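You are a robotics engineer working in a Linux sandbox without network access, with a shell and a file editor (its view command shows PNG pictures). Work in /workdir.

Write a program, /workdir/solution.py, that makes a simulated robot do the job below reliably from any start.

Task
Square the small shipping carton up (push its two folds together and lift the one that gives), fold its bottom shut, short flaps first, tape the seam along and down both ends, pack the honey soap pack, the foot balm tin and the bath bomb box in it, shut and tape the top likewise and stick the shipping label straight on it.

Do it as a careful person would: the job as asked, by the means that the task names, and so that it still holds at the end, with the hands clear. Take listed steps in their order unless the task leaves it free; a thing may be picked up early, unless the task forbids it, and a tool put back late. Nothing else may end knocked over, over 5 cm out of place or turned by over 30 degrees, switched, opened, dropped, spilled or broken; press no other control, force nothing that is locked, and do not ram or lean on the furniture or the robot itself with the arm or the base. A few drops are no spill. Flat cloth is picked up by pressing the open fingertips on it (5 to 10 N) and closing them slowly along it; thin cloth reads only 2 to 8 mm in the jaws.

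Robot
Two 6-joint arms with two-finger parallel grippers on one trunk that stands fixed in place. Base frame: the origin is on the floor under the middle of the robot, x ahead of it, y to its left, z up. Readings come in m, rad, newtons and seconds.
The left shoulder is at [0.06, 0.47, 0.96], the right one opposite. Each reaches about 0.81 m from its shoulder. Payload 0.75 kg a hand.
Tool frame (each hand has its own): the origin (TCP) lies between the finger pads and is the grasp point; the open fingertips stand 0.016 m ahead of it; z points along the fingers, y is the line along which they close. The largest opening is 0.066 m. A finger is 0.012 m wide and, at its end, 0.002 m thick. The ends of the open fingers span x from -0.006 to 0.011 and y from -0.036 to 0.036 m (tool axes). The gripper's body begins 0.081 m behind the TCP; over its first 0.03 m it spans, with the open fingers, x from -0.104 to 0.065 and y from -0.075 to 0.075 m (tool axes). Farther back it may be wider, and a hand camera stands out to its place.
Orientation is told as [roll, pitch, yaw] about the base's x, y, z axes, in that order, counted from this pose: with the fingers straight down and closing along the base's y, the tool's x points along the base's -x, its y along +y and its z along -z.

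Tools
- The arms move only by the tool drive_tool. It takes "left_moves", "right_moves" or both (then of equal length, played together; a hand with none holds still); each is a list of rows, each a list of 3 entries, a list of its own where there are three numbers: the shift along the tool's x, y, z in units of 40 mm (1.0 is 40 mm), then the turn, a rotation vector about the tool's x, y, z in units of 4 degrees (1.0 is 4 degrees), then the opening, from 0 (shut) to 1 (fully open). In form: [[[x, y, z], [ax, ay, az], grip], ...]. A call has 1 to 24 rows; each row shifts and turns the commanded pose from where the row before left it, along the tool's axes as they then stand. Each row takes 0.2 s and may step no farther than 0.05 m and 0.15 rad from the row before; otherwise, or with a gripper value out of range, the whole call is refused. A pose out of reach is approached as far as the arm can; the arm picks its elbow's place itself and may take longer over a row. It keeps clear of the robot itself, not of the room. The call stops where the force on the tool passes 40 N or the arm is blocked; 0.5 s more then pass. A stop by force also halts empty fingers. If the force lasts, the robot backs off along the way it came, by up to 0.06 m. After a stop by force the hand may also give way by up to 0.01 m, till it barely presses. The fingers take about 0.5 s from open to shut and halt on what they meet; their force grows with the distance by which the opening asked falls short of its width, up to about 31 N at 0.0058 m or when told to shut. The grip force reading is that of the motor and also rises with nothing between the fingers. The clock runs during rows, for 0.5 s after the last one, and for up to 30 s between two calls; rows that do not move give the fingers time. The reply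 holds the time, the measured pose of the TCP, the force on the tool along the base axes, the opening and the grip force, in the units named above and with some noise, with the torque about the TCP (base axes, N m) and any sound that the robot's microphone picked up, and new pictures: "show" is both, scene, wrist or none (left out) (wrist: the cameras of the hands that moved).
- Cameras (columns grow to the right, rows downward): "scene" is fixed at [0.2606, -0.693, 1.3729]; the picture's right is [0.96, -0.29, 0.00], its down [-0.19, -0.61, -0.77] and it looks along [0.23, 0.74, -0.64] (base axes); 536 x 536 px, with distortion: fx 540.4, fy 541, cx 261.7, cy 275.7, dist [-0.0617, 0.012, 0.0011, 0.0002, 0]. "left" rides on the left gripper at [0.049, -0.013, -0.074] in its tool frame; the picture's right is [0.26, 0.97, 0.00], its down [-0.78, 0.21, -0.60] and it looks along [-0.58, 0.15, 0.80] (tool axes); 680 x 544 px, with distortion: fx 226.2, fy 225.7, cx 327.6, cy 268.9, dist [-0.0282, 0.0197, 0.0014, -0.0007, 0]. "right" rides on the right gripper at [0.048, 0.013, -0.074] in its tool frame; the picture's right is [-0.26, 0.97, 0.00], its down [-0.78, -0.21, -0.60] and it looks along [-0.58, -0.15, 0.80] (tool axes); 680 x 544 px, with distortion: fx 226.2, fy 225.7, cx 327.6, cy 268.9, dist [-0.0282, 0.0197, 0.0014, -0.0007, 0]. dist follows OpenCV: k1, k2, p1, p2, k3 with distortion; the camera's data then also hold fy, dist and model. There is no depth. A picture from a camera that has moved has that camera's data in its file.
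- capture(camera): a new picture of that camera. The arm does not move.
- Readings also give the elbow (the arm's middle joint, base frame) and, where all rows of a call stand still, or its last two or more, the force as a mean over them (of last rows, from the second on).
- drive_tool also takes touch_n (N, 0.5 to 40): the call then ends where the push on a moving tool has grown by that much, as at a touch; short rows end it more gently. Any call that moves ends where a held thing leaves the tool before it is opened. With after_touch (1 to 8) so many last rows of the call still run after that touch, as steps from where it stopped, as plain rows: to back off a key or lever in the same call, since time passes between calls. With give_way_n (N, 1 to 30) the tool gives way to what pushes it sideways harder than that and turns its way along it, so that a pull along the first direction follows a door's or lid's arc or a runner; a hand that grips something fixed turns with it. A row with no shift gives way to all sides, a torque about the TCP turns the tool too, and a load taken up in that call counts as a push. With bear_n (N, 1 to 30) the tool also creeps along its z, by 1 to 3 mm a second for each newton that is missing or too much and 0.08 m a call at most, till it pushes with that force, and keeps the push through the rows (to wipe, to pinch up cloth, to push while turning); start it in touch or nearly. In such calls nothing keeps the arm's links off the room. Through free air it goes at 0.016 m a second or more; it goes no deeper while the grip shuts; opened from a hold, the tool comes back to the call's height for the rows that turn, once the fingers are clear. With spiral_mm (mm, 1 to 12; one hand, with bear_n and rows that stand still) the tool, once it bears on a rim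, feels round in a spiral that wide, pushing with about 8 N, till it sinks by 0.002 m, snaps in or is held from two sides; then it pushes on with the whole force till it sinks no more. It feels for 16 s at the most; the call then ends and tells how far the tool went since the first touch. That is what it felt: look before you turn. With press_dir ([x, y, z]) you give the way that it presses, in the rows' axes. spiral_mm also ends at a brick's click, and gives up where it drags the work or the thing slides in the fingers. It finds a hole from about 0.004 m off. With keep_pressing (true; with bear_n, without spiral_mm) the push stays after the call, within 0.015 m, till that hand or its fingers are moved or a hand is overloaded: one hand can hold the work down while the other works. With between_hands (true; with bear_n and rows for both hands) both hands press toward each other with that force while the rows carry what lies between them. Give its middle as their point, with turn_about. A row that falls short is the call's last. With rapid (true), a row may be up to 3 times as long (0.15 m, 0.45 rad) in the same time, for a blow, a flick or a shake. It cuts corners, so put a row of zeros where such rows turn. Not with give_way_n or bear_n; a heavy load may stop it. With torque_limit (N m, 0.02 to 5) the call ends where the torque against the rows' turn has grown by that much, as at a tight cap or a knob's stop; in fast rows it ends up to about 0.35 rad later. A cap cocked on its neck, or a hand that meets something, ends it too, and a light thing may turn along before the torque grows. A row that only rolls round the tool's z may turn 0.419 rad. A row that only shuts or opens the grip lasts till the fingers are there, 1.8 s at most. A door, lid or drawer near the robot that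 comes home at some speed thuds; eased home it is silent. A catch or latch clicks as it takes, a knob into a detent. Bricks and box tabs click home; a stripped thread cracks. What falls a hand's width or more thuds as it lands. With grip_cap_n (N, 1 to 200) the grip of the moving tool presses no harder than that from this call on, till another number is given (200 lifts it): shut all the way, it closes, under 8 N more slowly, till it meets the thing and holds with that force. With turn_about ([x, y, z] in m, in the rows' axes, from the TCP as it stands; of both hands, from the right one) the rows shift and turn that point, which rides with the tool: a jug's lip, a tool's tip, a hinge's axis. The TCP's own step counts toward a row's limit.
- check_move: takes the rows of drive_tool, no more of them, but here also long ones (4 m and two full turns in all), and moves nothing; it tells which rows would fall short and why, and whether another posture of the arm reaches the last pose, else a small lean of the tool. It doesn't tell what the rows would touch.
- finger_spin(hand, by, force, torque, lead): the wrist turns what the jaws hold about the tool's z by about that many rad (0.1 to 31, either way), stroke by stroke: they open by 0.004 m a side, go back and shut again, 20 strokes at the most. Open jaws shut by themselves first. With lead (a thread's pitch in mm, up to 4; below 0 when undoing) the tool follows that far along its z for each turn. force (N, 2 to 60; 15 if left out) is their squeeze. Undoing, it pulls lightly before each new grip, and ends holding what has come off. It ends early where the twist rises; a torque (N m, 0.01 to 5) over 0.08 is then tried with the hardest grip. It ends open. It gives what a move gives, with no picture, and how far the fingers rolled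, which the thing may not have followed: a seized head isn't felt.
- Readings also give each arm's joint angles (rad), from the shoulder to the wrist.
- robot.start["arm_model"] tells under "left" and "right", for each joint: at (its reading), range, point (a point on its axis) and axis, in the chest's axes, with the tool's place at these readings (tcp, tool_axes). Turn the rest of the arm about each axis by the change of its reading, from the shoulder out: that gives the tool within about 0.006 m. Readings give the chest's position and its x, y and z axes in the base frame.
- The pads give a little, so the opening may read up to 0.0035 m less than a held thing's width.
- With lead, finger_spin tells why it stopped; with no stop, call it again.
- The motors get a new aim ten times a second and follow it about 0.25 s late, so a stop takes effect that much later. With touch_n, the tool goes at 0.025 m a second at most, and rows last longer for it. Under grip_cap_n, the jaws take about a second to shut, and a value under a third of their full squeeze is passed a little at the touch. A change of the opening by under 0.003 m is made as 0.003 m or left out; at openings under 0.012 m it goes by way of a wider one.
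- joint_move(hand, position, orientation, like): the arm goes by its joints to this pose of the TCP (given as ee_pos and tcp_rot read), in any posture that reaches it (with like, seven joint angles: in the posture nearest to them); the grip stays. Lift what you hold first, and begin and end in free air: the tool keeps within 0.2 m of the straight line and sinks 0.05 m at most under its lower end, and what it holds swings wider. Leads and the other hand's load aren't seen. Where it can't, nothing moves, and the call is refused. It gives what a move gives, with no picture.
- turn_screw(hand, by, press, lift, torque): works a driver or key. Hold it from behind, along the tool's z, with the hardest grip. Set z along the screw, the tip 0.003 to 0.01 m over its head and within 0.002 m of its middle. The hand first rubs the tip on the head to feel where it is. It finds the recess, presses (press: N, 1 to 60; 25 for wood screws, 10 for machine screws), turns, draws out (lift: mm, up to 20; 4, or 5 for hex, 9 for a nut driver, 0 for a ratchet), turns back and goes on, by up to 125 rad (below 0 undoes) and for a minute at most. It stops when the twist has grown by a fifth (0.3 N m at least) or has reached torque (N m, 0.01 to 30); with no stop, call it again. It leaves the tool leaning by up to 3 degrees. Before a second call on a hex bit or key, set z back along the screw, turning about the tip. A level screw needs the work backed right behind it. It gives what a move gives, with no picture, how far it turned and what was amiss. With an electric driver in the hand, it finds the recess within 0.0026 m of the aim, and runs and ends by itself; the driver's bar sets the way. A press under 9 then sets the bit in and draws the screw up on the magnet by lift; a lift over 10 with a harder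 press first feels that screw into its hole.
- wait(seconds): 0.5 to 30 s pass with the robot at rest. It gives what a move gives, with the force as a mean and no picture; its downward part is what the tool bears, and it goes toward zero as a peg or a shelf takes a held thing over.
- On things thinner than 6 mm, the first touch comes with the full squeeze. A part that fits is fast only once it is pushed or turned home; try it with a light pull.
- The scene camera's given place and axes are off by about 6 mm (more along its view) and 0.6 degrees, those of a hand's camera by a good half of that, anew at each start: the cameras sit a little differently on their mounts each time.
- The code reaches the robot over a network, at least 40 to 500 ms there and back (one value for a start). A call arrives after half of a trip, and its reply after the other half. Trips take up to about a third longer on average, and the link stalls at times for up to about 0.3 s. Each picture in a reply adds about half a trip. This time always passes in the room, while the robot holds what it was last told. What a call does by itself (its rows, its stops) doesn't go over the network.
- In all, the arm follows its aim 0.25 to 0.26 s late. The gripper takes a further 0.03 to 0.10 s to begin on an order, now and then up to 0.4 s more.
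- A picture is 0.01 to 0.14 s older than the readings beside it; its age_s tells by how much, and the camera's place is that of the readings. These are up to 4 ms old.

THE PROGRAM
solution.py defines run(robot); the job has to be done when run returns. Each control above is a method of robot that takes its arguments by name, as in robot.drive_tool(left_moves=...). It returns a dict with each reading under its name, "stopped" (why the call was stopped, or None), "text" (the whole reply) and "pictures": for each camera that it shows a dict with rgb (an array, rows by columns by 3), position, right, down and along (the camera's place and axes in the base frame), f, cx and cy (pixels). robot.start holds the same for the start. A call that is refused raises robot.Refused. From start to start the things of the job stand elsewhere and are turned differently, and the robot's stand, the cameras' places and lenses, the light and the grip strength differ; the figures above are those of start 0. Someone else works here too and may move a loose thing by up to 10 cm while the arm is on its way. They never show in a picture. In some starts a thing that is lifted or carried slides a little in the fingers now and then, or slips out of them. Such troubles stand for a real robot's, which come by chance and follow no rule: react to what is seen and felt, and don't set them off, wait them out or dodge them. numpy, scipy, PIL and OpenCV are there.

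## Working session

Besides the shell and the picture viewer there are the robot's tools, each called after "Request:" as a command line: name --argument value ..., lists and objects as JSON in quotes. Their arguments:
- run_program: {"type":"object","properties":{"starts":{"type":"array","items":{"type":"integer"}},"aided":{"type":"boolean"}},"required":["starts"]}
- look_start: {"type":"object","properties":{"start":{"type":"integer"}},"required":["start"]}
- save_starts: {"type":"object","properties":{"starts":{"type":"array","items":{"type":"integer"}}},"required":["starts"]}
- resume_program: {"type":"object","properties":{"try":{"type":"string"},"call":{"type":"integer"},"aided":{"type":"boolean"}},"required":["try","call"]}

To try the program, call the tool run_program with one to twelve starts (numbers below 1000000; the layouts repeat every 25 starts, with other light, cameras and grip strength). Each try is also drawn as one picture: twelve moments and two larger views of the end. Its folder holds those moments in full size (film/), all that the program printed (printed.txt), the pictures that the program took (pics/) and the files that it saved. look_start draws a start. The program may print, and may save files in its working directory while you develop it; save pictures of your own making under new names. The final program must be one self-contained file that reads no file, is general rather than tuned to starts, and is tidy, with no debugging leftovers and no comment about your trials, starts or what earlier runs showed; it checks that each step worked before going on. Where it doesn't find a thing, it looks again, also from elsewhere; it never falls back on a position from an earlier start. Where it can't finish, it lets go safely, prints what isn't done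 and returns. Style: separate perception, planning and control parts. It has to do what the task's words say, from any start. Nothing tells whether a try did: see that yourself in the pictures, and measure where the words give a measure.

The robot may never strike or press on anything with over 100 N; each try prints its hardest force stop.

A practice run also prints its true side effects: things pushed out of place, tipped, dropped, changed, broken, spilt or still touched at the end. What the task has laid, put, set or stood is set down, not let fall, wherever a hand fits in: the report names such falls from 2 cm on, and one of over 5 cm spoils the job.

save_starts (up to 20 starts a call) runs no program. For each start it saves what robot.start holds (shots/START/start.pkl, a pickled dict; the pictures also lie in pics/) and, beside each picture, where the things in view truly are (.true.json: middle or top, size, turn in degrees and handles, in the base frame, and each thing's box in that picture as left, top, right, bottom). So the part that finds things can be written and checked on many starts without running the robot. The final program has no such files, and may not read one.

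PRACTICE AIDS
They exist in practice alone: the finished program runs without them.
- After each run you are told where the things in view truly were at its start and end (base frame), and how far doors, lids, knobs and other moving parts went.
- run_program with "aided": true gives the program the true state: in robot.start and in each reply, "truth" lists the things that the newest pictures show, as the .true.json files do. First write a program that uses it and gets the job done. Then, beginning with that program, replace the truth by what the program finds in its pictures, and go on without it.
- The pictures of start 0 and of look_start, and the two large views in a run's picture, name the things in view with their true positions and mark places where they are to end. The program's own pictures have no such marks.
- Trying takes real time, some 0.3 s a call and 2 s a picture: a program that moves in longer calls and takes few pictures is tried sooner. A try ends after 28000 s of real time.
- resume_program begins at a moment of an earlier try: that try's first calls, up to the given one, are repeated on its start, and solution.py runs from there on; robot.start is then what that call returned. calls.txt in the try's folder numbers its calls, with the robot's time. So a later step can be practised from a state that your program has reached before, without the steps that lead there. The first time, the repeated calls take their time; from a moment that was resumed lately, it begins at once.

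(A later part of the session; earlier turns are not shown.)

Request:
run_program --starts '[11,15,16,19,24,3,6,21,23,10,17,22]' --aided true

```text
start 11: the program ran to its end; ended at 1817 s after 1254 calls; force stops 0; side effects: none; picture: runs/087_start11/film.png
truly, at the start (base frame, m): small shipping carton middle [0.308, -0.136, 0.742], turned -69.0 degrees; honey soap pack middle [0.302, 0.186, 0.754], turned 66.0 degrees; small shipping carton inside top [0.267, -0.153, 0.818], turned -69.0 degrees; foot balm tin middle [0.411, 0.065, 0.756], turned 78.0 degrees; bath bomb box middle [0.399, 0.168, 0.761], turned 129.0 degrees; shipping label middle [0.536, 0.133, 0.815], turned -87.0 degrees; small shipping carton left wall middle [0.295, -0.104, 0.748], turned to 2.0 degrees (shut 90.0, open 0.0); small shipping carton back wall middle [0.363, -0.276, 0.751], turned to 178.0 degrees (shut 90.0, open 0.0); small shipping carton left bottom flap middle [0.216, -0.135, 0.748], turned to 0.0 degrees (shut 90.0, open 0.0); small shipping carton front bottom flap middle [0.225, -0.169, 0.742], turned to 0.0 degrees (shut 90.0, open 0.0); small shipping carton back bottom flap middle [0.28, -0.308, 0.751], turned to 0.0 degrees (shut 90.0, open 0.0); small shipping carton left top flap middle [0.374, -0.073, 0.748], turned to 0.0 degrees (shut 90.0, open 0.0); small shipping carton front top flap middle [0.391, -0.104, 0.742], turned to 0.0 degrees (shut 90.0, open 0.0); small shipping carton back top flap middle [0.445, -0.244, 0.751], turned to 0.0 degrees (shut 90.0, open 0.0); label feeder middle [0.562, 0.134, 0.777], turned -87.0 degrees; leaflet middle [0.661, -0.219, 0.873], turned -91.0 degrees
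truly, at the end (base frame, m): small shipping carton middle [0.43, -0.066, 0.792], turned -45.0 degrees; shipping label middle [0.405, -0.103, 0.845], turned -134.0 degrees; small shipping carton back top flap middle [0.349, -0.149, 0.843], turned to 90.2 degrees (shut 90.0, open 0.0); small shipping carton right top flap middle [0.428, -0.173, 0.836], turned to 94.8 degrees (shut 90.0, open 0.0); blue tape gun middle [0.502, -0.566, 0.769], turned 19.0 degrees; small shipping carton back wall middle [0.322, -0.176, 0.792], turned to 90.3 degrees (shut 90.0, open 0.0); small shipping carton right wall middle [0.455, -0.2, 0.792], turned to 89.7 degrees (shut 90.0, open 0.0); small shipping carton front top flap middle [0.403, -0.093, 0.843], turned to 90.6 degrees (shut 90.0, open 0.0)
truly, parts that move: small shipping carton left wall turns from 90 (shut) to 0 (open) degrees: 2 at the start, 2 to 135 on the way, 89.7 at the end; small shipping carton back wall turns from 90 (shut) to 0 (open) degrees: 178 at the start, 45 to 178 on the way, 90.3 at the end; small shipping carton left bottom flap turns from 90 (shut) to 0 (open) degrees: 0 at the start, -0.1 to 158.6 on the way, 89.7 at the end; small shipping carton front bottom flap turns from 90 (shut) to 0 (open) degrees: 0 at the start, 0 to 90.7 on the way, 90 at the end; small shipping carton back bottom flap turns from 90 (shut) to 0 (open) degrees: 0 at the start, -0.1 to 90.7 on the way, 90 at the end; small shipping carton left top flap turns from 90 (shut) to 0 (open) degrees: 0 at the start, -0.4 to 158.5 on the way, 95.5 at the end; small shipping carton front top flap turns from 90 (shut) to 0 (open) degrees: 0 at the start, -72.5 to 90.7 on the way, 90.6 at the end; small shipping carton back top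 flap turns from 90 (shut) to 0 (open) degrees: 0 at the start, -73.7 to 90.7 on the way, 90.2 at the end

start 15: the program ran to its end; ended at 2211 s after 1164 calls; force stops 0; side effects: none; picture: runs/087_start15/film.png
truly, at the start (base frame, m): small shipping carton middle [0.51, -0.153, 0.742], turned -95.0 degrees; honey soap pack middle [0.471, 0.2, 0.754], turned 155.0 degrees; small shipping carton inside top [0.466, -0.149, 0.818], turned -95.0 degrees; foot balm tin middle [0.486, 0.04, 0.756], turned 83.0 degrees; bath bomb box middle [0.318, 0.09, 0.761], turned 85.0 degrees; shipping label middle [0.585, 0.125, 0.815], turned -90.0 degrees; label feeder middle [0.611, 0.125, 0.777], turned -90.0 degrees; small shipping carton front bottom flap middle [0.422, -0.144, 0.742], turned to 0.0 degrees (shut 90.0, open 0.0); small shipping carton left bottom flap middle [0.429, -0.11, 0.748], turned to 0.0 degrees (shut 90.0, open 0.0); small shipping carton back bottom flap middle [0.408, -0.294, 0.751], turned to 0.0 degrees (shut 90.0, open 0.0); small shipping carton left wall middle [0.514, -0.118, 0.748], turned to 2.0 degrees (shut 90.0, open 0.0); small shipping carton back wall middle [0.496, -0.302, 0.751], turned to 178.0 degrees (shut 90.0, open 0.0); small shipping carton left top flap middle [0.598, -0.126, 0.748], turned to 0.0 degrees (shut 90.0, open 0.0); small shipping carton front top flap middle [0.599, -0.161, 0.742], turned to 0.0 degrees (shut 90.0, open 0.0); small shipping carton back top flap middle [0.585, -0.31, 0.751], turned to 0.0 degrees (shut 90.0, open 0.0)
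truly, at the end (base frame, m): small shipping carton middle [0.308, -0.106, 0.866], turned -36.0 degrees; honey soap pack middle [0.495, 0.427, 0.754], turned 174.0 degrees; small shipping carton inside top [0.354, -0.045, 0.911], turned -36.0 degrees; foot balm tin middle [0.593, 0.426, 0.756], turned 70.0 degrees; bath bomb box middle [0.442, 0.352, 0.761], turned 73.0 degrees; shipping label middle [0.585, 0.125, 0.815], turned -90.0 degrees; small shipping carton front bottom flap middle [0.326, -0.082, 0.94], turned to 53.4 degrees (shut 90.0, open 0.0); small shipping carton right bottom flap middle [0.417, -0.089, 0.909], turned to 96.3 degrees (shut 90.0, open 0.0); small shipping carton right wall middle [0.446, -0.112, 0.866], turned to 87.4 degrees (shut 90.0, open 0.0)
truly, parts that move: small shipping carton front bottom flap turns from 90 (shut) to 0 (open) degrees: 0 at the start, -0.5 to 90.6 on the way, 53.4 at the end; small shipping carton left bottom flap turns from 90 (shut) to 0 (open) degrees: 0 at the start, 0 to 159.5 on the way, 94.8 at the end; small shipping carton back bottom flap turns from 90 (shut) to 0 (open) degrees: 0 at the start, 0 to 90.5 on the way, 45.3 at the end; small shipping carton left wall turns from 90 (shut) to 0 (open) degrees: 2 at the start, 2 to 135 on the way, 87.4 at the end; small shipping carton back wall turns from 90 (shut) to 0 (open) degrees: 178 at the start, 45 to 178 on the way, 92.6 at the end; small shipping carton left top flap turns from 90 (shut) to 0 (open) degrees: 0 at the start, 0 to 0 on the way, 0 at the end; small shipping carton front top flap turns from 90 (shut) to 0 (open) degrees: 0 at the start, -1 to 5.6 on the way, -0 at the end; small shipping carton back top flap turns from 90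 (shut) to 0 (open) degrees: 0 at the start, -1.5 to 3.4 on the way, 1.4 at the end
gave up at tape the seam of the bottom

start 16: the program ran to its end; ended at 1861 s after 1392 calls; force stops 0; side effects: none; picture: runs/087_start16/film.png
truly, at the start (base frame, m): small shipping carton middle [0.384, -0.177, 0.742], turned -75.0 degrees; honey soap pack middle [0.38, 0.146, 0.754], turned 56.0 degrees; small shipping carton inside top [0.341, -0.188, 0.818], turned -75.0 degrees; foot balm tin middle [0.399, 0.015, 0.756], turned 31.0 degrees; bath bomb box middle [0.575, -0.165, 0.761], turned -1.0 degrees; shipping label middle [0.559, 0.199, 0.815], turned -126.0 degrees; small shipping carton left wall middle [0.375, -0.143, 0.748], turned to 2.0 degrees (shut 90.0, open 0.0); small shipping carton left bottom flap middle [0.293, -0.165, 0.748], turned to 0.0 degrees (shut 90.0, open 0.0); small shipping carton front bottom flap middle [0.298, -0.2, 0.742], turned to 0.0 degrees (shut 90.0, open 0.0); small shipping carton left top flap middle [0.457, -0.121, 0.748], turned to 0.0 degrees (shut 90.0, open 0.0); small shipping carton front top flap middle [0.47, -0.153, 0.742], turned to 0.0 degrees (shut 90.0, open 0.0); small shipping carton back wall middle [0.423, -0.321, 0.751], turned to 178.0 degrees (shut 90.0, open 0.0); small shipping carton back bottom flap middle [0.337, -0.345, 0.751], turned to 0.0 degrees (shut 90.0, open 0.0); small shipping carton back top flap middle [0.509, -0.298, 0.751], turned to 0.0 degrees (shut 90.0, open 0.0); blue tape gun middle [0.503, -0.479, 0.769], turned 20.0 degrees; label feeder middle [0.58, 0.184, 0.777], turned -126.0 degrees
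truly, at the end (base frame, m): small shipping carton middle [0.43, 0.071, 0.792], turned -28.0 degrees; shipping label middle [0.412, 0.031, 0.846], turned -119.0 degrees; blue tape gun middle [0.532, -0.481, 0.769], turned 16.0 degrees
truly, parts that move: small shipping carton left wall turns from 90 (shut) to 0 (open) degrees: 2 at the start, 2 to 135 on the way, 89.8 at the end; small shipping carton left bottom flap turns from 90 (shut) to 0 (open) degrees: 0 at the start, -0.5 to 158.5 on the way, 89.7 at the end; small shipping carton front bottom flap turns from 90 (shut) to 0 (open) degrees: 0 at the start, 0 to 90.7 on the way, 90 at the end; small shipping carton left top flap turns from 90 (shut) to 0 (open) degrees: 0 at the start, 0 to 158.8 on the way, 95.5 at the end; small shipping carton front top flap turns from 90 (shut) to 0 (open) degrees: 0 at the start, -71.6 to 90.7 on the way, 90.7 at the end; small shipping carton back wall turns from 90 (shut) to 0 (open) degrees: 178 at the start, 45 to 178 on the way, 90.2 at the end; small shipping carton back bottom flap turns from 90 (shut) to 0 (open) degrees: 0 at the start, -0.2 to 90.7 on the way, 90 at the end; small shipping carton back top flap turns from 90 (shut) to 0 (open) degrees: 0 at the start, -73.7 to 90.7 on the way, 90.1 at the end

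start 19: the program ran to its end; ended at 1632 s after 1234 calls; force stops 0; side effects: none; picture: runs/087_start19/film.png
truly, at the start (base frame, m): small shipping carton middle [0.416, -0.154, 0.742], turned -103.0 degrees; honey soap pack middle [0.427, 0.233, 0.754], turned -160.0 degrees; small shipping carton inside top [0.373, -0.144, 0.818], turned -103.0 degrees; foot balm tin middle [0.281, 0.182, 0.756], turned -169.0 degrees; bath bomb box middle [0.349, 0.082, 0.761], turned 51.0 degrees; shipping label middle [0.538, 0.065, 0.815], turned -104.0 degrees; small shipping carton left wall middle [0.424, -0.12, 0.748], turned to 2.0 degrees (shut 90.0, open 0.0); small shipping carton left bottom flap middle [0.341, -0.101, 0.748], turned to 0.0 degrees (shut 90.0, open 0.0); small shipping carton front bottom flap middle [0.33, -0.134, 0.742], turned to 0.0 degrees (shut 90.0, open 0.0); small shipping carton back wall middle [0.383, -0.3, 0.751], turned to 178.0 degrees (shut 90.0, open 0.0); small shipping carton left top flap middle [0.507, -0.139, 0.748], turned to 0.0 degrees (shut 90.0, open 0.0); small shipping carton front top flap middle [0.503, -0.174, 0.742], turned to 0.0 degrees (shut 90.0, open 0.0); small shipping carton back bottom flap middle [0.296, -0.28, 0.751], turned to 0.0 degrees (shut 90.0, open 0.0); small shipping carton back top flap middle [0.47, -0.32, 0.751], turned to 0.0 degrees (shut 90.0, open 0.0); label feeder middle [0.564, 0.059, 0.777], turned -104.0 degrees; leaflet middle [0.777, -0.221, 0.873], turned -96.0 degrees
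truly, at the end (base frame, m): small shipping carton middle [0.431, 0.019, 0.792], turned -33.0 degrees; shipping label middle [0.411, -0.014, 0.845], turned -118.0 degrees; blue tape gun middle [0.523, -0.531, 0.769], turned 6.0 degrees; small shipping carton back top flap middle [0.363, -0.075, 0.843], turned to 89.8 degrees (shut 90.0, open 0.0)
truly, parts that move: small shipping carton left wall turns from 90 (shut) to 0 (open) degrees: 2 at the start, 2 to 135 on the way, 91.6 at the end; small shipping carton left bottom flap turns from 90 (shut) to 0 (open) degrees: 0 at the start, 0 to 159.2 on the way, 89.7 at the end; small shipping carton front bottom flap turns from 90 (shut) to 0 (open) degrees: 0 at the start, 0 to 90.4 on the way, 90 at the end; small shipping carton back wall turns from 90 (shut) to 0 (open) degrees: 178 at the start, 45 to 178 on the way, 88.4 at the end; small shipping carton left top flap turns from 90 (shut) to 0 (open) degrees: 0 at the start, 0 to 158.6 on the way, 95.1 at the end; small shipping carton front top flap turns from 90 (shut) to 0 (open) degrees: 0 at the start, -71.5 to 90.4 on the way, 90.3 at the end; small shipping carton back bottom flap turns from 90 (shut) to 0 (open) degrees: 0 at the start, -0.1 to 90.5 on the way, 90 at the end; small shipping carton back top flap turns from 90 (shut) to 0 (open) degrees: 0 at the start, -72.9 to 90.4 on the way, 89.8 at the end

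start 24: the program ran to its end; ended at 1432 s after 703 calls; force stops 0; side effects: none; picture: runs/087_start24/film.png
truly, at the start (base frame, m): small shipping carton middle [0.495, -0.095, 0.742], turned -90.0 degrees; honey soap pack middle [0.468, 0.212, 0.754], turned 178.0 degrees; small shipping carton inside top [0.45, -0.095, 0.818], turned -90.0 degrees; foot balm tin middle [0.471, 0.292, 0.756], turned -18.0 degrees; bath bomb box middle [0.58, 0.068, 0.761], turned 89.0 degrees; shipping label middle [0.635, 0.175, 0.815], turned -90.0 degrees; small shipping carton front bottom flap middle [0.406, -0.095, 0.742], turned to 0.0 degrees (shut 90.0, open 0.0); small shipping carton left bottom flap middle [0.41, -0.06, 0.748], turned to 0.0 degrees (shut 90.0, open 0.0); small shipping carton back bottom flap middle [0.406, -0.245, 0.751], turned to 0.0 degrees (shut 90.0, open 0.0); small shipping carton left wall middle [0.495, -0.06, 0.748], turned to 2.0 degrees (shut 90.0, open 0.0); small shipping carton back wall middle [0.495, -0.245, 0.751], turned to 178.0 degrees (shut 90.0, open 0.0); small shipping carton left top flap middle [0.58, -0.06, 0.748], turned to 0.0 degrees (shut 90.0, open 0.0); small shipping carton front top flap middle [0.584, -0.095, 0.742], turned to 0.0 degrees (shut 90.0, open 0.0); small shipping carton back top flap middle [0.584, -0.245, 0.751], turned to 0.0 degrees (shut 90.0, open 0.0); short divider middle [0.525, 0.97, 0.762], turned -90.0 degrees
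truly, at the end (base frame, m): small shipping carton middle [0.344, -0.132, 0.742], turned -57.0 degrees; honey soap pack middle [0.566, 0.374, 0.754], turned -146.0 degrees; foot balm tin middle [0.492, 0.426, 0.756], turned -24.0 degrees; bath bomb box middle [0.435, 0.351, 0.761], turned -107.0 degrees; shipping label middle [0.635, 0.175, 0.815], turned -90.0 degrees; small shipping carton back bottom flap middle [0.304, -0.231, 0.883], turned to -0.5 degrees (shut 90.0, open 0.0); small shipping carton right bottom flap middle [0.35, -0.294, 0.813], turned to 5.3 degrees (shut 90.0, open 0.0); small shipping carton back wall middle [0.378, -0.182, 0.883], turned to 114.0 degrees (shut 90.0, open 0.0); small shipping carton right wall middle [0.423, -0.251, 0.812], turned to 66.0 degrees (shut 90.0, open 0.0); blue tape gun middle [0.529, -0.503, 0.769], turned 5.0 degrees; small shipping carton back top flap middle [0.452, -0.134, 0.882], turned to 0.4 degrees (shut 90.0, open 0.0); small shipping carton right top flap middle [0.494, -0.204, 0.811], turned to 0.0 degrees (shut 90.0, open 0.0); small shipping carton front bottom flap middle [0.27, -0.181, 0.742], turned to -0.7 degrees (shut 90.0, open 0.0); small shipping carton left bottom flap middle [0.232, -0.114, 0.811], turned to 7.4 degrees (shut 90.0, open 0.0)
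truly, parts that move: small shipping carton front bottom flap turns from 90 (shut) to 0 (open) degrees: 0 at the start, -2.5 to 0.7 on the way, -0.7 at the end; small shipping carton left bottom flap turns from 90 (shut) to 0 (open) degrees: 0 at the start, -1.9 to 20.8 on the way, 7.4 at the end; small shipping carton back bottom flap turns from 90 (shut) to 0 (open) degrees: 0 at the start, -4.1 to 1.2 on the way, -0.5 at the end; small shipping carton left wall turns from 90 (shut) to 0 (open) degrees: 2 at the start, 2 to 135 on the way, 66 at the end; small shipping carton back wall turns from 90 (shut) to 0 (open) degrees: 178 at the start, 45 to 178 on the way, 114 at the end; small shipping carton left top flap turns from 90 (shut) to 0 (open) degrees: 0 at the start, 0 to 0 on the way, 0 at the end; small shipping carton front top flap turns from 90 (shut) to 0 (open) degrees: 0 at the start, -0.1 to 0.9 on the way, 0.9 at the end; small shipping carton back top flap turns from 90 (shut) to 0 (open) degrees: 0 at the start, 0 to 2.1 on the way, 0.4 at the end
gave up at fold the short flaps of the bottom

start 3: the program ran to its end; ended at 1984 s after 1299 calls; force stops 0; side effects: none; picture: runs/087_start3/film.png
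truly, at the start (base frame, m): small shipping carton middle [0.489, -0.165, 0.742], turned -86.0 degrees; honey soap pack middle [0.432, 0.169, 0.754], turned 175.0 degrees; small shipping carton inside top [0.444, -0.168, 0.818], turned -86.0 degrees; foot balm tin middle [0.309, 0.027, 0.756], turned 12.0 degrees; bath bomb box middle [0.416, 0.016, 0.761], turned 128.0 degrees; shipping label middle [0.641, 0.1, 0.815], turned -63.0 degrees; small shipping carton back wall middle [0.499, -0.315, 0.751], turned to 178.0 degrees (shut 90.0, open 0.0); small shipping carton back bottom flap middle [0.41, -0.32, 0.751], turned to 0.0 degrees (shut 90.0, open 0.0); small shipping carton back top flap middle [0.587, -0.309, 0.751], turned to 0.0 degrees (shut 90.0, open 0.0); small shipping carton front bottom flap middle [0.4, -0.171, 0.742], turned to 0.0 degrees (shut 90.0, open 0.0); small shipping carton left wall middle [0.487, -0.13, 0.748], turned to 2.0 degrees (shut 90.0, open 0.0); small shipping carton left bottom flap middle [0.402, -0.136, 0.748], turned to 0.0 degrees (shut 90.0, open 0.0); small shipping carton front top flap middle [0.578, -0.159, 0.742], turned to 0.0 degrees (shut 90.0, open 0.0); blue tape gun middle [0.506, -0.556, 0.769], turned -4.0 degrees; small shipping carton left top flap middle [0.571, -0.124, 0.748], turned to 0.0 degrees (shut 90.0, open 0.0); leaflet middle [0.803, -0.29, 0.873], turned -85.0 degrees
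truly, at the end (base frame, m): small shipping carton middle [0.429, 0.017, 0.792], turned -60.0 degrees; shipping label middle [0.396, -0.006, 0.845], turned -149.0 degrees; blue tape gun middle [0.515, -0.558, 0.769], turned 0.0 degrees
truly, parts that move: small shipping carton back wall turns from 90 (shut) to 0 (open) degrees: 178 at the start, 45 to 178 on the way, 90.5 at the end; small shipping carton back bottom flap turns from 90 (shut) to 0 (open) degrees: 0 at the start, 0 to 90.7 on the way, 90 at the end; small shipping carton back top flap turns from 90 (shut) to 0 (open) degrees: 0 at the start, -73.4 to 90.7 on the way, 90.1 at the end; small shipping carton front bottom flap turns from 90 (shut) to 0 (open) degrees: 0 at the start, -0.1 to 90.7 on the way, 90 at the end; small shipping carton left wall turns from 90 (shut) to 0 (open) degrees: 2 at the start, 2 to 135 on the way, 89.5 at the end; small shipping carton left bottom flap turns from 90 (shut) to 0 (open) degrees: 0 at the start, -3.7 to 158.7 on the way, 89.7 at the end; small shipping carton front top flap turns from 90 (shut) to 0 (open) degrees: 0 at the start, -72.4 to 90.7 on the way, 90.6 at the end; small shipping carton left top flap turns from 90 (shut) to 0 (open) degrees: 0 at the start, 0 to 158.2 on the way, 95 at the end

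start 6: the program ran to its end; ended at 1898 s after 1453 calls; force stops 0; side effects: none; picture: runs/087_start6/film.png
truly, at the start (base frame, m): small shipping carton middle [0.39, -0.249, 0.742], turned -65.0 degrees; honey soap pack middle [0.405, 0.117, 0.754], turned -91.0 degrees; small shipping carton inside top [0.349, -0.267, 0.818], turned -65.0 degrees; foot balm tin middle [0.579, -0.127, 0.756], turned -105.0 degrees; bath bomb box middle [0.397, -0.058, 0.761], turned -100.0 degrees; shipping label middle [0.603, 0.062, 0.815], turned -99.0 degrees; small shipping carton back wall middle [0.452, -0.385, 0.751], turned to 178.0 degrees (shut 90.0, open 0.0); small shipping carton back bottom flap middle [0.371, -0.422, 0.751], turned to 0.0 degrees (shut 90.0, open 0.0); small shipping carton back top flap middle [0.533, -0.348, 0.751], turned to 0.0 degrees (shut 90.0, open 0.0); small shipping carton front bottom flap middle [0.309, -0.285, 0.742], turned to 0.0 degrees (shut 90.0, open 0.0); small shipping carton left wall middle [0.375, -0.217, 0.748], turned to 2.0 degrees (shut 90.0, open 0.0); small shipping carton front top flap middle [0.471, -0.212, 0.742], turned to 0.0 degrees (shut 90.0, open 0.0); small shipping carton left bottom flap middle [0.298, -0.252, 0.748], turned to 0.0 degrees (shut 90.0, open 0.0); small shipping carton left top flap middle [0.453, -0.181, 0.748], turned to 0.0 degrees (shut 90.0, open 0.0); blue tape gun middle [0.494, -0.592, 0.769], turned -2.0 degrees; leaflet middle [0.805, -0.381, 0.873], turned -83.0 degrees
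truly, at the end (base frame, m): small shipping carton middle [0.431, 0.067, 0.792], turned -29.0 degrees; shipping label middle [0.416, 0.029, 0.845], turned -115.0 degrees; blue tape gun middle [0.501, -0.591, 0.769], turned -4.0 degrees
truly, parts that move: small shipping carton back wall turns from 90 (shut) to 0 (open) degrees: 178 at the start, 45 to 178 on the way, 90.7 at the end; small shipping carton back bottom flap turns from 90 (shut) to 0 (open) degrees: 0 at the start, 0 to 90.7 on the way, 90 at the end; small shipping carton back top flap turns from 90 (shut) to 0 (open) degrees: 0 at the start, -74 to 90.6 on the way, 90.2 at the end; small shipping carton front bottom flap turns from 90 (shut) to 0 (open) degrees: 0 at the start, -0.8 to 90.6 on the way, 90 at the end; small shipping carton left wall turns from 90 (shut) to 0 (open) degrees: 2 at the start, 2 to 135 on the way, 89.3 at the end; small shipping carton front top flap turns from 90 (shut) to 0 (open) degrees: 0 at the start, -72.6 to 90.7 on the way, 90.6 at the end; small shipping carton left bottom flap turns from 90 (shut) to 0 (open) degrees: 0 at the start, -0.4 to 159.4 on the way, 89.7 at the end; small shipping carton left top flap turns from 90 (shut) to 0 (open) degrees: 0 at the start, 0 to 157.9 on the way, 95.9 at the end

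start 21: the program ran to its end; ended at 1029 s after 674 calls; force stops 0; side effects: none; picture: runs/087_start21/film.png
truly, at the start (base frame, m): small shipping carton middle [0.483, -0.086, 0.742], turned -72.0 degrees; honey soap pack middle [0.493, 0.23, 0.754], turned 92.0 degrees; small shipping carton inside top [0.441, -0.1, 0.818], turned -72.0 degrees; foot balm tin middle [0.58, 0.115, 0.756], turned -29.0 degrees; bath bomb box middle [0.45, 0.118, 0.761], turned -85.0 degrees; shipping label middle [0.616, 0.242, 0.815], turned -80.0 degrees; small shipping carton left bottom flap middle [0.392, -0.079, 0.748], turned to 0.0 degrees (shut 90.0, open 0.0); small shipping carton front bottom flap middle [0.399, -0.113, 0.742], turned to 0.0 degrees (shut 90.0, open 0.0); small shipping carton left wall middle [0.473, -0.053, 0.748], turned to 2.0 degrees (shut 90.0, open 0.0); small shipping carton back bottom flap middle [0.445, -0.256, 0.751], turned to 0.0 degrees (shut 90.0, open 0.0); small shipping carton left top flap middle [0.553, -0.027, 0.748], turned to 0.0 degrees (shut 90.0, open 0.0); small shipping carton back wall middle [0.529, -0.229, 0.751], turned to 178.0 degrees (shut 90.0, open 0.0); label feeder middle [0.641, 0.246, 0.777], turned -80.0 degrees; small shipping carton front top flap middle [0.568, -0.059, 0.742], turned to 0.0 degrees (shut 90.0, open 0.0)
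truly, at the end (base frame, m): small shipping carton middle [0.415, -0.153, 0.866], turned -43.0 degrees; honey soap pack middle [0.496, 0.425, 0.754], turned 174.0 degrees; small shipping carton inside top [0.467, -0.097, 0.911], turned -43.0 degrees; foot balm tin middle [0.597, 0.419, 0.756], turned -38.0 degrees; bath bomb box middle [0.447, 0.35, 0.761], turned -107.0 degrees; shipping label middle [0.616, 0.242, 0.815], turned -80.0 degrees; small shipping carton front bottom flap middle [0.436, -0.131, 0.94], turned to 53.3 degrees (shut 90.0, open 0.0); small shipping carton left bottom flap middle [0.415, -0.05, 0.91], turned to 94.7 degrees (shut 90.0, open 0.0); small shipping carton back bottom flap middle [0.504, -0.067, 0.94], turned to 53.1 degrees (shut 90.0, open 0.0); small shipping carton left wall middle [0.388, -0.023, 0.866], turned to 87.4 degrees (shut 90.0, open 0.0); small shipping carton right bottom flap middle [0.525, -0.148, 0.91], turned to 94.3 degrees (shut 90.0, open 0.0); small shipping carton back wall middle [0.524, -0.045, 0.866], turned to 92.6 degrees (shut 90.0, open 0.0); small shipping carton right wall middle [0.552, -0.175, 0.866], turned to 87.4 degrees (shut 90.0, open 0.0); small shipping carton left top flap middle [0.388, -0.023, 0.782], turned to 0.0 degrees (shut 90.0, open 0.0); small shipping carton front top flap middle [0.416, -0.153, 0.778], turned to 1.1 degrees (shut 90.0, open 0.0); small shipping carton back top flap middle [0.524, -0.045, 0.778], turned to 0.1 degrees (shut 90.0, open 0.0)
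truly, parts that move: small shipping carton left bottom flap turns from 90 (shut) to 0 (open) degrees: 0 at the start, -0.3 to 158.2 on the way, 94.7 at the end; small shipping carton front bottom flap turns from 90 (shut) to 0 (open) degrees: 0 at the start, 0 to 90.4 on the way, 53.3 at the end; small shipping carton left wall turns from 90 (shut) to 0 (open) degrees: 2 at the start, 2 to 135 on the way, 87.4 at the end; small shipping carton back bottom flap turns from 90 (shut) to 0 (open) degrees: 0 at the start, 0 to 90.4 on the way, 53.1 at the end; small shipping carton left top flap turns from 90 (shut) to 0 (open) degrees: 0 at the start, 0 to 0 on the way, 0 at the end; small shipping carton back wall turns from 90 (shut) to 0 (open) degrees: 178 at the start, 45 to 178 on the way, 92.6 at the end; small shipping carton front top flap turns from 90 (shut) to 0 (open) degrees: 0 at the start, -1.4 to 3.5 on the way, 1.1 at the end; small shipping carton back top flap turns from 90 (shut) to 0 (open) degrees: 0 at the start, -1 to 3.8 on the way, 0.1 at the end
gave up at tape the seam of the bottom

start 23: the program ran to its end; ended at 394 s after 250 calls; force stops 0; side effects: none; picture: runs/087_start23/film.png
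truly, at the start (base frame, m): honey soap pack middle [0.324, 0.055, 0.754], turned 82.0 degrees; small shipping carton inside top [0.245, -0.268, 0.818], turned -90.0 degrees; foot balm tin middle [0.443, 0.112, 0.756], turned 151.0 degrees; bath bomb box middle [0.415, -0.082, 0.761], turned 15.0 degrees; shipping label middle [0.508, -0.089, 0.815], turned -77.0 degrees; green brush cup middle [0.5, 0.795, 0.777], turned -90.0 degrees; short divider middle [0.375, 0.82, 0.762], turned -90.0 degrees; small shipping carton back top flap middle [0.379, -0.417, 0.751], turned to 0.0 degrees (shut 90.0, open 0.0); short divider middle [0.375, 0.86, 0.762], turned -90.0 degrees; small shipping carton back wall middle [0.291, -0.418, 0.751], turned to 178.0 degrees (shut 90.0, open 0.0); blue tape gun middle [0.435, -0.573, 0.769], turned 8.0 degrees; bamboo wall panel middle [0.375, 0.9, 0.773], turned -90.0 degrees; small shipping carton front top flap middle [0.378, -0.267, 0.742], turned to 0.0 degrees (shut 90.0, open 0.0); small shipping carton back bottom flap middle [0.202, -0.418, 0.751], turned to 0.0 degrees (shut 90.0, open 0.0); small shipping carton left top flap middle [0.374, -0.232, 0.748], turned to 0.0 degrees (shut 90.0, open 0.0); long slotted block middle [0.375, 0.905, 0.747], turned -90.0 degrees
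truly, at the end (base frame, m): small shipping carton middle [0.312, -0.161, 0.742], turned -89.0 degrees; honey soap pack middle [0.417, 0.328, 0.754], turned 114.0 degrees; foot balm tin middle [0.494, 0.353, 0.756], turned 163.0 degrees; bath bomb box middle [0.593, 0.328, 0.761], turned 76.0 degrees; shipping label middle [0.508, -0.089, 0.815], turned -77.0 degrees; small shipping carton back bottom flap middle [0.223, -0.187, 0.893], turned to 0.0 degrees (shut 90.0, open 0.0); small shipping carton back wall middle [0.312, -0.186, 0.893], turned to 99.4 degrees (shut 90.0, open 0.0); small shipping carton left bottom flap middle [0.226, -0.063, 0.818], turned to 0.0 degrees (shut 90.0, open 0.0); small shipping carton right bottom flap middle [0.228, -0.286, 0.817], turned to -0.0 degrees (shut 90.0, open 0.0); small shipping carton left wall middle [0.311, -0.062, 0.818], turned to 80.6 degrees (shut 90.0, open 0.0); small shipping carton back top flap middle [0.401, -0.185, 0.893], turned to 0.0 degrees (shut 90.0, open 0.0); small shipping carton right wall middle [0.313, -0.285, 0.817], turned to 80.6 degrees (shut 90.0, open 0.0); small shipping carton left top flap middle [0.396, -0.061, 0.818], turned to 0.0 degrees (shut 90.0, open 0.0); small shipping carton right top flap middle [0.398, -0.284, 0.817], turned to 0.0 degrees (shut 90.0, open 0.0); small shipping carton front bottom flap middle [0.223, -0.162, 0.742], turned to 0.1 degrees (shut 90.0, open 0.0); label feeder middle [0.533, -0.083, 0.777], turned -77.0 degrees
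truly, parts that move: small shipping carton back top flap turns from 90 (shut) to 0 (open) degrees: 0 at the start, 0 to 0 on the way, 0 at the end; small shipping carton back wall turns from 90 (shut) to 0 (open) degrees: 178 at the start, 45 to 178 on the way, 99.4 at the end; small shipping carton front top flap turns from 90 (shut) to 0 (open) degrees: 0 at the start, 0 to 0.1 on the way, 0.1 at the end; small shipping carton back bottom flap turns from 90 (shut) to 0 (open) degrees: 0 at the start, 0 to 0 on the way, 0 at the end; small shipping carton left top flap turns from 90 (shut) to 0 (open) degrees: 0 at the start, 0 to 0 on the way, 0 at the end; small shipping carton left wall turns from 90 (shut) to 0 (open) degrees: 2 at the start, 2 to 135 on the way, 80.6 at the end; small shipping carton front bottom flap turns from 90 (shut) to 0 (open) degrees: 0 at the start, 0 to 0.1 on the way, 0.1 at the end; small shipping carton left bottom flap turns from 90 (shut) to 0 (open) degrees: 0 at the start, 0 to 0 on the way, 0 at the end
crash at stand it up

start 10: the program ran to its end; ended at 583 s after 389 calls; force stops 0; side effects: none; picture: runs/087_start10/film.png
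truly, at the start (base frame, m): small shipping carton middle [0.348, -0.21, 0.742], turned -77.0 degrees; honey soap pack middle [0.281, 0.097, 0.754], turned 72.0 degrees; small shipping carton inside top [0.305, -0.22, 0.818], turned -77.0 degrees; foot balm tin middle [0.549, -0.169, 0.756], turned 134.0 degrees; bath bomb box middle [0.386, 0.113, 0.761], turned 51.0 degrees; shipping label middle [0.495, 0.053, 0.815], turned -93.0 degrees; small shipping carton back bottom flap middle [0.295, -0.375, 0.751], turned to 0.0 degrees (shut 90.0, open 0.0); small shipping carton back wall middle [0.381, -0.356, 0.751], turned to 178.0 degrees (shut 90.0, open 0.0); label feeder middle [0.521, 0.051, 0.777], turned -93.0 degrees; small shipping carton front bottom flap middle [0.262, -0.229, 0.742], turned to 0.0 degrees (shut 90.0, open 0.0); small shipping carton back top flap middle [0.468, -0.336, 0.751], turned to 0.0 degrees (shut 90.0, open 0.0); small shipping carton left bottom flap middle [0.258, -0.194, 0.748], turned to 0.0 degrees (shut 90.0, open 0.0); small shipping carton left wall middle [0.341, -0.175, 0.748], turned to 2.0 degrees (shut 90.0, open 0.0); small shipping carton front top flap middle [0.435, -0.19, 0.742], turned to 0.0 degrees (shut 90.0, open 0.0); small shipping carton left top flap middle [0.423, -0.157, 0.748], turned to 0.0 degrees (shut 90.0, open 0.0); blue tape gun middle [0.42, -0.632, 0.769], turned 7.0 degrees
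truly, at the end (base frame, m): small shipping carton middle [0.354, -0.215, 0.742], turned -100.0 degrees; honey soap pack middle [0.596, 0.327, 0.754], turned 75.0 degrees; small shipping carton inside top [0.31, -0.207, 0.818], turned -100.0 degrees; foot balm tin middle [0.397, 0.353, 0.756], turned 152.0 degrees; bath bomb box middle [0.496, 0.328, 0.761], turned 72.0 degrees; shipping label middle [0.495, 0.053, 0.815], turned -93.0 degrees; small shipping carton left wall middle [0.36, -0.181, 0.748], turned to 2.0 degrees (shut 90.0, open 0.0); small shipping carton right wall middle [0.32, -0.398, 0.744], turned to 2.0 degrees (shut 90.0, open 0.0); small shipping carton left top flap middle [0.443, -0.196, 0.748], turned to 0.0 degrees (shut 90.0, open 0.0); small shipping carton left bottom flap middle [0.276, -0.166, 0.748], turned to 0.0 degrees (shut 90.0, open 0.0); small shipping carton right bottom flap middle [0.237, -0.382, 0.744], turned to 0.0 degrees (shut 90.0, open 0.0); small shipping carton back wall middle [0.327, -0.363, 0.751], turned to 178.0 degrees (shut 90.0, open 0.0); small shipping carton front top flap middle [0.441, -0.231, 0.742], turned to 0.1 degrees (shut 90.0, open 0.0); small shipping carton front bottom flap middle [0.266, -0.199, 0.742], turned to 0.1 degrees (shut 90.0, open 0.0); small shipping carton back bottom flap middle [0.239, -0.347, 0.751], turned to 0.0 degrees (shut 90.0, open 0.0); small shipping carton back top flap middle [0.414, -0.379, 0.751], turned to 0.4 degrees (shut 90.0, open 0.0)
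truly, parts that move: small shipping carton back bottom flap turns from 90 (shut) to 0 (open) degrees: 0 at the start, 0 to 0 on the way, 0 at the end; small shipping carton back wall turns from 90 (shut) to 0 (open) degrees: 178 at the start, 178 to 178 on the way, 178 at the end; small shipping carton front bottom flap turns from 90 (shut) to 0 (open) degrees: 0 at the start, 0 to 0.1 on the way, 0.1 at the end; small shipping carton back top flap turns from 90 (shut) to 0 (open) degrees: 0 at the start, 0 to 0.4 on the way, 0.4 at the end; small shipping carton left bottom flap turns from 90 (shut) to 0 (open) degrees: 0 at the start, 0 to 0 on the way, 0 at the end; small shipping carton left wall turns from 90 (shut) to 0 (open) degrees: 2 at the start, 2 to 2 on the way, 2 at the end; small shipping carton front top flap turns from 90 (shut) to 0 (open) degrees: 0 at the start, 0 to 0.1 on the way, 0.1 at the end; small shipping carton left top flap turns from 90 (shut) to 0 (open) degrees: 0 at the start, 0 to 0 on the way, 0 at the end
gave up at square the carton up

start 17: the program ran to its end; ended at 3605 s after 2126 calls; force stops 0; side effects: none; picture: runs/087_start17/film.png
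truly, at the start (base frame, m): small shipping carton middle [0.384, -0.078, 0.742], turned -105.0 degrees; honey soap pack middle [0.411, 0.216, 0.754], turned -53.0 degrees; small shipping carton inside top [0.341, -0.067, 0.818], turned -105.0 degrees; foot balm tin middle [0.562, 0.058, 0.756], turned 4.0 degrees; bath bomb box middle [0.279, 0.129, 0.761], turned -89.0 degrees; shipping label middle [0.527, 0.173, 0.815], turned -91.0 degrees; small shipping carton back wall middle [0.346, -0.223, 0.751], turned to 178.0 degrees (shut 90.0, open 0.0); small shipping carton back bottom flap middle [0.26, -0.201, 0.751], turned to 0.0 degrees (shut 90.0, open 0.0); small shipping carton front bottom flap middle [0.298, -0.056, 0.742], turned to 0.0 degrees (shut 90.0, open 0.0); small shipping carton left wall middle [0.393, -0.044, 0.748], turned to 2.0 degrees (shut 90.0, open 0.0); small shipping carton left bottom flap middle [0.311, -0.023, 0.748], turned to 0.0 degrees (shut 90.0, open 0.0); small shipping carton back top flap middle [0.432, -0.246, 0.751], turned to 0.0 degrees (shut 90.0, open 0.0); small shipping carton front top flap middle [0.47, -0.101, 0.742], turned to 0.0 degrees (shut 90.0, open 0.0); small shipping carton left top flap middle [0.475, -0.066, 0.748], turned to 0.0 degrees (shut 90.0, open 0.0); label feeder middle [0.553, 0.173, 0.777], turned -91.0 degrees; leaflet middle [0.741, -0.069, 0.873], turned -89.0 degrees
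truly, at the end (base frame, m): small shipping carton middle [0.426, 0.074, 0.792], turned -31.0 degrees; shipping label middle [0.527, 0.173, 0.815], turned -91.0 degrees; blue tape gun middle [0.557, -0.509, 0.769], turned 3.0 degrees; small shipping carton right top flap middle [0.45, -0.03, 0.835], turned to 96.2 degrees (shut 90.0, open 0.0); small shipping carton front top flap middle [0.406, 0.041, 0.843], turned to 90.7 degrees (shut 90.0, open 0.0); small shipping carton back top flap middle [0.366, -0.025, 0.843], turned to 90.4 degrees (shut 90.0, open 0.0); small shipping carton right wall middle [0.482, -0.049, 0.792], turned to 90.0 degrees (shut 90.0, open 0.0); small shipping carton left top flap middle [0.323, 0.046, 0.835], turned to 96.0 degrees (shut 90.0, open 0.0); small shipping carton back wall middle [0.347, -0.058, 0.792], turned to 90.0 degrees (shut 90.0, open 0.0); leaflet middle [0.741, -0.069, 0.873], turned -89.0 degrees; small shipping carton back bottom flap middle [0.366, -0.025, 0.742], turned to 90.0 degrees (shut 90.0, open 0.0); small shipping carton left wall middle [0.29, 0.065, 0.792], turned to 90.0 degrees (shut 90.0, open 0.0); label feeder middle [0.553, 0.173, 0.777], turned -91.0 degrees
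truly, parts that move: small shipping carton back wall turns from 90 (shut) to 0 (open) degrees: 178 at the start, 45 to 178 on the way, 90 at the end; small shipping carton back bottom flap turns from 90 (shut) to 0 (open) degrees: 0 at the start, 0 to 90.8 on the way, 90 at the end; small shipping carton front bottom flap turns from 90 (shut) to 0 (open) degrees: 0 at the start, 0 to 90.7 on the way, 90 at the end; small shipping carton left wall turns from 90 (shut) to 0 (open) degrees: 2 at the start, 2 to 135 on the way, 90 at the end; small shipping carton left bottom flap turns from 90 (shut) to 0 (open) degrees: 0 at the start, -1.3 to 159 on the way, 89.7 at the end; small shipping carton back top flap turns from 90 (shut) to 0 (open) degrees: 0 at the start, -73.7 to 90.7 on the way, 90.4 at the end; small shipping carton front top flap turns from 90 (shut) to 0 (open) degrees: 0 at the start, -72.5 to 90.7 on the way, 90.7 at the end; small shipping carton left top flap turns from 90 (shut) to 0 (open) degrees: 0 at the start, -0.5 to 158.1 on the way, 96 at the end
crash at put the gun back and check the seam of the top

start 22: the program ran to its end; ended at 1003 s after 628 calls; force stops 0; side effects: gift soap on the floor; gift balm on the floor; gift balm was dropped, not set down; gift soap was dropped, not set down; picture: runs/087_start22/film.png
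truly, at the start (base frame, m): small shipping carton middle [0.36, -0.25, 0.742], turned -73.0 degrees; honey soap pack middle [0.302, 0.173, 0.754], turned -173.0 degrees; small shipping carton inside top [0.318, -0.263, 0.818], turned -73.0 degrees; foot balm tin middle [0.417, 0.165, 0.756], turned 135.0 degrees; bath bomb box middle [0.33, 0.012, 0.761], turned -98.0 degrees; shipping label middle [0.527, 0.004, 0.815], turned -93.0 degrees; small shipping carton left wall middle [0.35, -0.216, 0.748], turned to 2.0 degrees (shut 90.0, open 0.0); small shipping carton left bottom flap middle [0.269, -0.241, 0.748], turned to 0.0 degrees (shut 90.0, open 0.0); small shipping carton front bottom flap middle [0.275, -0.276, 0.742], turned to 0.0 degrees (shut 90.0, open 0.0); small shipping carton left top flap middle [0.431, -0.191, 0.748], turned to 0.0 degrees (shut 90.0, open 0.0); small shipping carton front top flap middle [0.445, -0.224, 0.742], turned to 0.0 degrees (shut 90.0, open 0.0); small shipping carton back wall middle [0.404, -0.393, 0.751], turned to 178.0 degrees (shut 90.0, open 0.0); small shipping carton back bottom flap middle [0.319, -0.419, 0.751], turned to 0.0 degrees (shut 90.0, open 0.0); small shipping carton back top flap middle [0.489, -0.367, 0.751], turned to 0.0 degrees (shut 90.0, open 0.0); leaflet middle [0.669, -0.289, 0.873], turned -89.0 degrees; label feeder middle [0.553, 0.002, 0.777], turned -93.0 degrees
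truly, at the end (base frame, m): small shipping carton middle [0.334, -0.029, 0.742], turned -91.0 degrees; bath bomb box middle [0.494, 0.323, 0.761], turned -109.0 degrees; shipping label middle [0.527, 0.004, 0.815], turned -93.0 degrees; small shipping carton back bottom flap middle [0.245, -0.051, 0.893], turned to 0.4 degrees (shut 90.0, open 0.0); small shipping carton back wall middle [0.334, -0.053, 0.894], turned to 99.3 degrees (shut 90.0, open 0.0); small shipping carton left bottom flap middle [0.252, 0.073, 0.818], turned to 0.4 degrees (shut 90.0, open 0.0); small shipping carton right bottom flap middle [0.246, -0.15, 0.817], turned to -0.0 degrees (shut 90.0, open 0.0); small shipping carton left wall middle [0.337, 0.071, 0.818], turned to 80.7 degrees (shut 90.0, open 0.0); small shipping carton right wall middle [0.331, -0.153, 0.817], turned to 80.7 degrees (shut 90.0, open 0.0); small shipping carton back top flap middle [0.423, -0.055, 0.893], turned to 0.3 degrees (shut 90.0, open 0.0); small shipping carton left top flap middle [0.422, 0.069, 0.818], turned to 0.0 degrees (shut 90.0, open 0.0); small shipping carton right top flap middle [0.416, -0.155, 0.817], turned to 0.1 degrees (shut 90.0, open 0.0); small shipping carton front bottom flap middle [0.245, -0.026, 0.742], turned to 0.4 degrees (shut 90.0, open 0.0); label feeder middle [0.553, 0.002, 0.777], turned -93.0 degrees
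truly, parts that move: small shipping carton left wall turns from 90 (shut) to 0 (open) degrees: 2 at the start, 2 to 135 on the way, 80.7 at the end; small shipping carton left bottom flap turns from 90 (shut) to 0 (open) degrees: 0 at the start, 0 to 0.4 on the way, 0.4 at the end; small shipping carton front bottom flap turns from 90 (shut) to 0 (open) degrees: 0 at the start, 0 to 0.4 on the way, 0.4 at the end; small shipping carton left top flap turns from 90 (shut) to 0 (open) degrees: 0 at the start, 0 to 0 on the way, 0 at the end; small shipping carton front top flap turns from 90 (shut) to 0 (open) degrees: 0 at the start, 0 to 0.2 on the way, 0.2 at the end; small shipping carton back wall turns from 90 (shut) to 0 (open) degrees: 178 at the start, 45 to 178 on the way, 99.3 at the end; small shipping carton back bottom flap turns from 90 (shut) to 0 (open) degrees: 0 at the start, 0 to 0.5 on the way, 0.4 at the end; small shipping carton back top flap turns from 90 (shut) to 0 (open) degrees: 0 at the start, 0 to 0.4 on the way, 0.3 at the end
gave up at stand it up
```

```bash
cd /workdir; cat dev/lg.sh; for s in 11 16 19 3 6 15 24 21 23 10 17 22; do echo "--- $s"; grep -E "FAILED|REFUSED|Error|^== end" runs/087_start$s/log.txt | sed 's/a move was stopped: //; s/take:124 < //' | cut -c1-230; done
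```

```text
#!/bin/sh
# lg.sh run [from] : log with the peek lines joined and shortened
sed -n "/${2:-restored\\|== 0}/,\$p" /workdir/runs/$1/log.txt | sed -e ':a;N;$!ba;s/\n         */ | /g' | sed -e 's/true fold//; s/ tilt 90//; s/fold_long_flaps/long/; s/fold_short_flaps/short/; s/^  *//; s/-0\b/0/g' | cut -c1-${3:-220}
--- 11
== end #1254 t1817 cpu129
--- 16
!! FAILED stopped in row 5 (left hand): the held thing left the tool drive:150 < follow:136 < follow:63 < move_good:221 < park:241 < clear_table:250 #173
!! FAILED stopped in row 7 (left hand): the held thing left the tool drive:150 < follow:136 < follow:63 < move_good:221 < pack_one:289 < pack:302 #896
      REFUSED joint_move it found no way there; nothing moved
      REFUSED joint_move it found no way there; nothing moved
== end #1390 t1861 cpu118
--- 19
      REFUSED joint_move it found no way there; nothing moved
!! FAILED a hand has met something on its way steer:170 < crease:97 < hook:104 < fold_short_flaps:90 #949
!! FAILED left hand out of reach, approached as far as the arm can: row 1 (row 1: the arm can't take that pose from this posture; short by 0.0 m and 0.052 rad) drive:150 < follow:136 < follow:63 < grip:173 < let_go:201 < free_hand
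      REFUSED joint_move it found no way there; nothing moved
      REFUSED joint_move it found no way there; nothing moved
== end #1231 t1632 cpu117
--- 3
      REFUSED joint_move it found no way there; nothing moved
      REFUSED joint_move it found no way there; nothing moved
== end #1297 t1984 cpu126
--- 6
!! FAILED stopped in row 13 (right hand): the held thing left the tool drive:150 < follow:136 < follow:63 < move_good:221 < park:241 < clear_table:250 #133
!! FAILED stopped in row 4 (right hand): the held thing left the tool drive:150 < follow:136 < follow:63 < lift_gun:145 < fetch_gun:168 < tape:220 #625
!! FAILED stopped in row 6 (left hand): the held thing left the tool drive:150 < follow:136 < follow:63 < move_good:221 < pack_one:289 < pack:302 #884
!! FAILED stopped in row 5 (left hand): the held thing left the tool drive:150 < follow:136 < follow:63 < move_good:221 < pack_one:289 < pack:302 #919
      REFUSED joint_move it found no way there; nothing moved
!! FAILED stopped in row 7 (right hand): the held thing left the tool drive:150 < follow:136 < follow:63 < put_back:211 < stow_gun:177 < finish_seam:249 #1298
!! FAILED stopped in row 8 (right hand): the held thing left the tool drive:150 < follow:136 < follow:63 < lift_gun:143 < fetch_gun:168 < stow_gun:182 < finish_seam:249 #1331
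== end #1452 t1898 cpu130
--- 15
!! FAILED stopped in row 9 (left hand): the held thing left the tool drive:150 < follow:136 < follow:63 < move_good:221 < park:241 < clear_table:250 #130
!! FAILED stopped in row 13 (right hand): the held thing left the tool drive:150 < follow:136 < follow:63 < set_roller:202 < set_roller:100 < roll_end:211 < tape:229 #639
!! FAILED the tape gun is not to be found find:108 < find:112 < recover:362 #740
!! FAILED the tape gun is not to be found find:108 < find:112 < ready:167 < ready:110 < fetch_gun:166 < tape:220 #879
!! FAILED the tape gun is not to be found find:108 < find:112 < ready:167 < ready:110 < fetch_gun:166 < tape:220 #1022
!! FAILED the tape gun is not to be found find:108 < find:112 < ready:167 < ready:110 < fetch_gun:166 < tape:220 #1164
== end #1164 t2211 cpu661
--- 24
!! FAILED a hand has met something on its way steer:170 < crease:97 < hook:104 < fold_short_flaps:90 #417
!! FAILED the carton is not to be found find:108 < find:112 < find_carton:114 < recover:357 #512
!! FAILED the carton is not to be found find:108 < find:112 < find_carton:114 < recover:357 #607
      REFUSED joint_move it found no way there; nothing moved
!! FAILED the carton is not to be found find:108 < find:112 < find_carton:114 < recover:357 #702
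== end #702 t1432 cpu504
--- 21
      REFUSED joint_move it found no way there; nothing moved
      REFUSED joint_move it found no way there; nothing moved
!! FAILED the seam is out of reach as the tape gun hangs sight_gun:194 < tape:221 #590
      REFUSED joint_move it found no way there; nothing moved
!! FAILED the carton cannot be brought into reach bring:296 < tape:219 #645
!! FAILED the carton cannot be brought into reach bring:296 < tape:219 #658
!! FAILED the carton cannot be brought into reach bring:296 < tape:219 #671
== end #671 t1027 cpu98
--- 23
ValueError: setting an array element with a sequence. The requested array has an inhomogeneous shape after 1 dimensions. The detected shape was (2,) + inhomogeneous part.
--- 10
!! FAILED stopped in row 9 (right hand): the held thing left the tool drive:150 < follow:136 < follow:63 < move_good:221 < park:241 < clear_table:250 #133
!! FAILED right hand out of reach, approached as far as the arm can: row 4 (row 4: the arm would meet the robot's body; short by 0.007 m and 0.0 rad) drive:150 < follow:136 < follow:63 < drag:269 < bring:294 < square_up:26 #239
!! FAILED the left hand cannot reach [ 0.374 -0.093  0.757] row:91 < drive:142 < follow:136 < follow:63 < open_out:45 < square_up:29 #323
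!! FAILED the left hand cannot reach [ 0.374 -0.093  0.756] row:91 < drive:142 < follow:136 < follow:63 < open_out:45 < square_up:29 #358
!! FAILED the left hand cannot reach [ 0.375 -0.092  0.756] row:91 < drive:142 < follow:136 < follow:63 < open_out:45 < square_up:29 #389
== end #389 t583 cpu98
--- 17
!! FAILED stopped in row 5 (right hand): the held thing left the tool drive:150 < follow:136 < follow:63 < move_good:221 < park:241 < clear_table:250 #150
!! FAILED stopped (right hand): the held thing left the tool swing:214 < travel:48 < begin:145 < sight_gun:190 < tape:221 #1134
      REFUSED joint_move it found no way there; nothing moved
      REFUSED joint_move it found no way there; nothing moved
      REFUSED joint_move it found no way there; nothing moved
      REFUSED joint_move it found no way there; nothing moved
!! FAILED stopped (right hand): the held thing left the tool swing:214 < travel:48 < put_back:209 < stow_gun:177 < finish_seam:249 #1484
      REFUSED joint_move it found no way there; nothing moved
!! FAILED stopped (right hand): the held thing left the tool swing:214 < travel:48 < put_back:209 < stow_gun:177 < finish_seam:249 #1652
!! FAILED stopped (right hand): the held thing left the tool swing:214 < travel:48 < put_back:209 < stow_gun:177 < finish_seam:249 #1686
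!! FAILED stopped (right hand): the held thing left the tool swing:214 < travel:48 < begin:145 < sight_gun:190 < tape:221 < finish_seam:248 #1751
      REFUSED joint_move it found no way there; nothing moved
!! FAILED the tape does not lie on the seam finish_seam:255 #1999
      REFUSED joint_move it found no way there; nothing moved
    if s.time-s.start['time']>LIMIT: raise RuntimeError('dev time limit')
RuntimeError: dev time limit
--- 22
!! FAILED the left hand does not hold what it should check_grip:198 < grasp:185 < take:191 < move_good:219 < park:241 < clear_table:250 #74
!! FAILED the honey soap pack is not to be found find:108 < find:112 < park:241 < clear_table:250 #205
!! FAILED the foot balm tin is not to be found find:108 < find:112 < park:241 < clear_table:250 #325
!! FAILED the work is out of reach make_way:153 < ready:163 < ready:110 < bring:292 < stand_up:71 #587
!! FAILED the work is out of reach make_way:153 < ready:163 < ready:110 < bring:292 < stand_up:71 #602
!! FAILED the work is out of reach make_way:153 < ready:163 < ready:110 < bring:292 < stand_up:71 #615
!! FAILED the work is out of reach make_way:153 < ready:163 < ready:110 < bring:292 < stand_up:71 #628
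== end #628 t1003 cpu634
```

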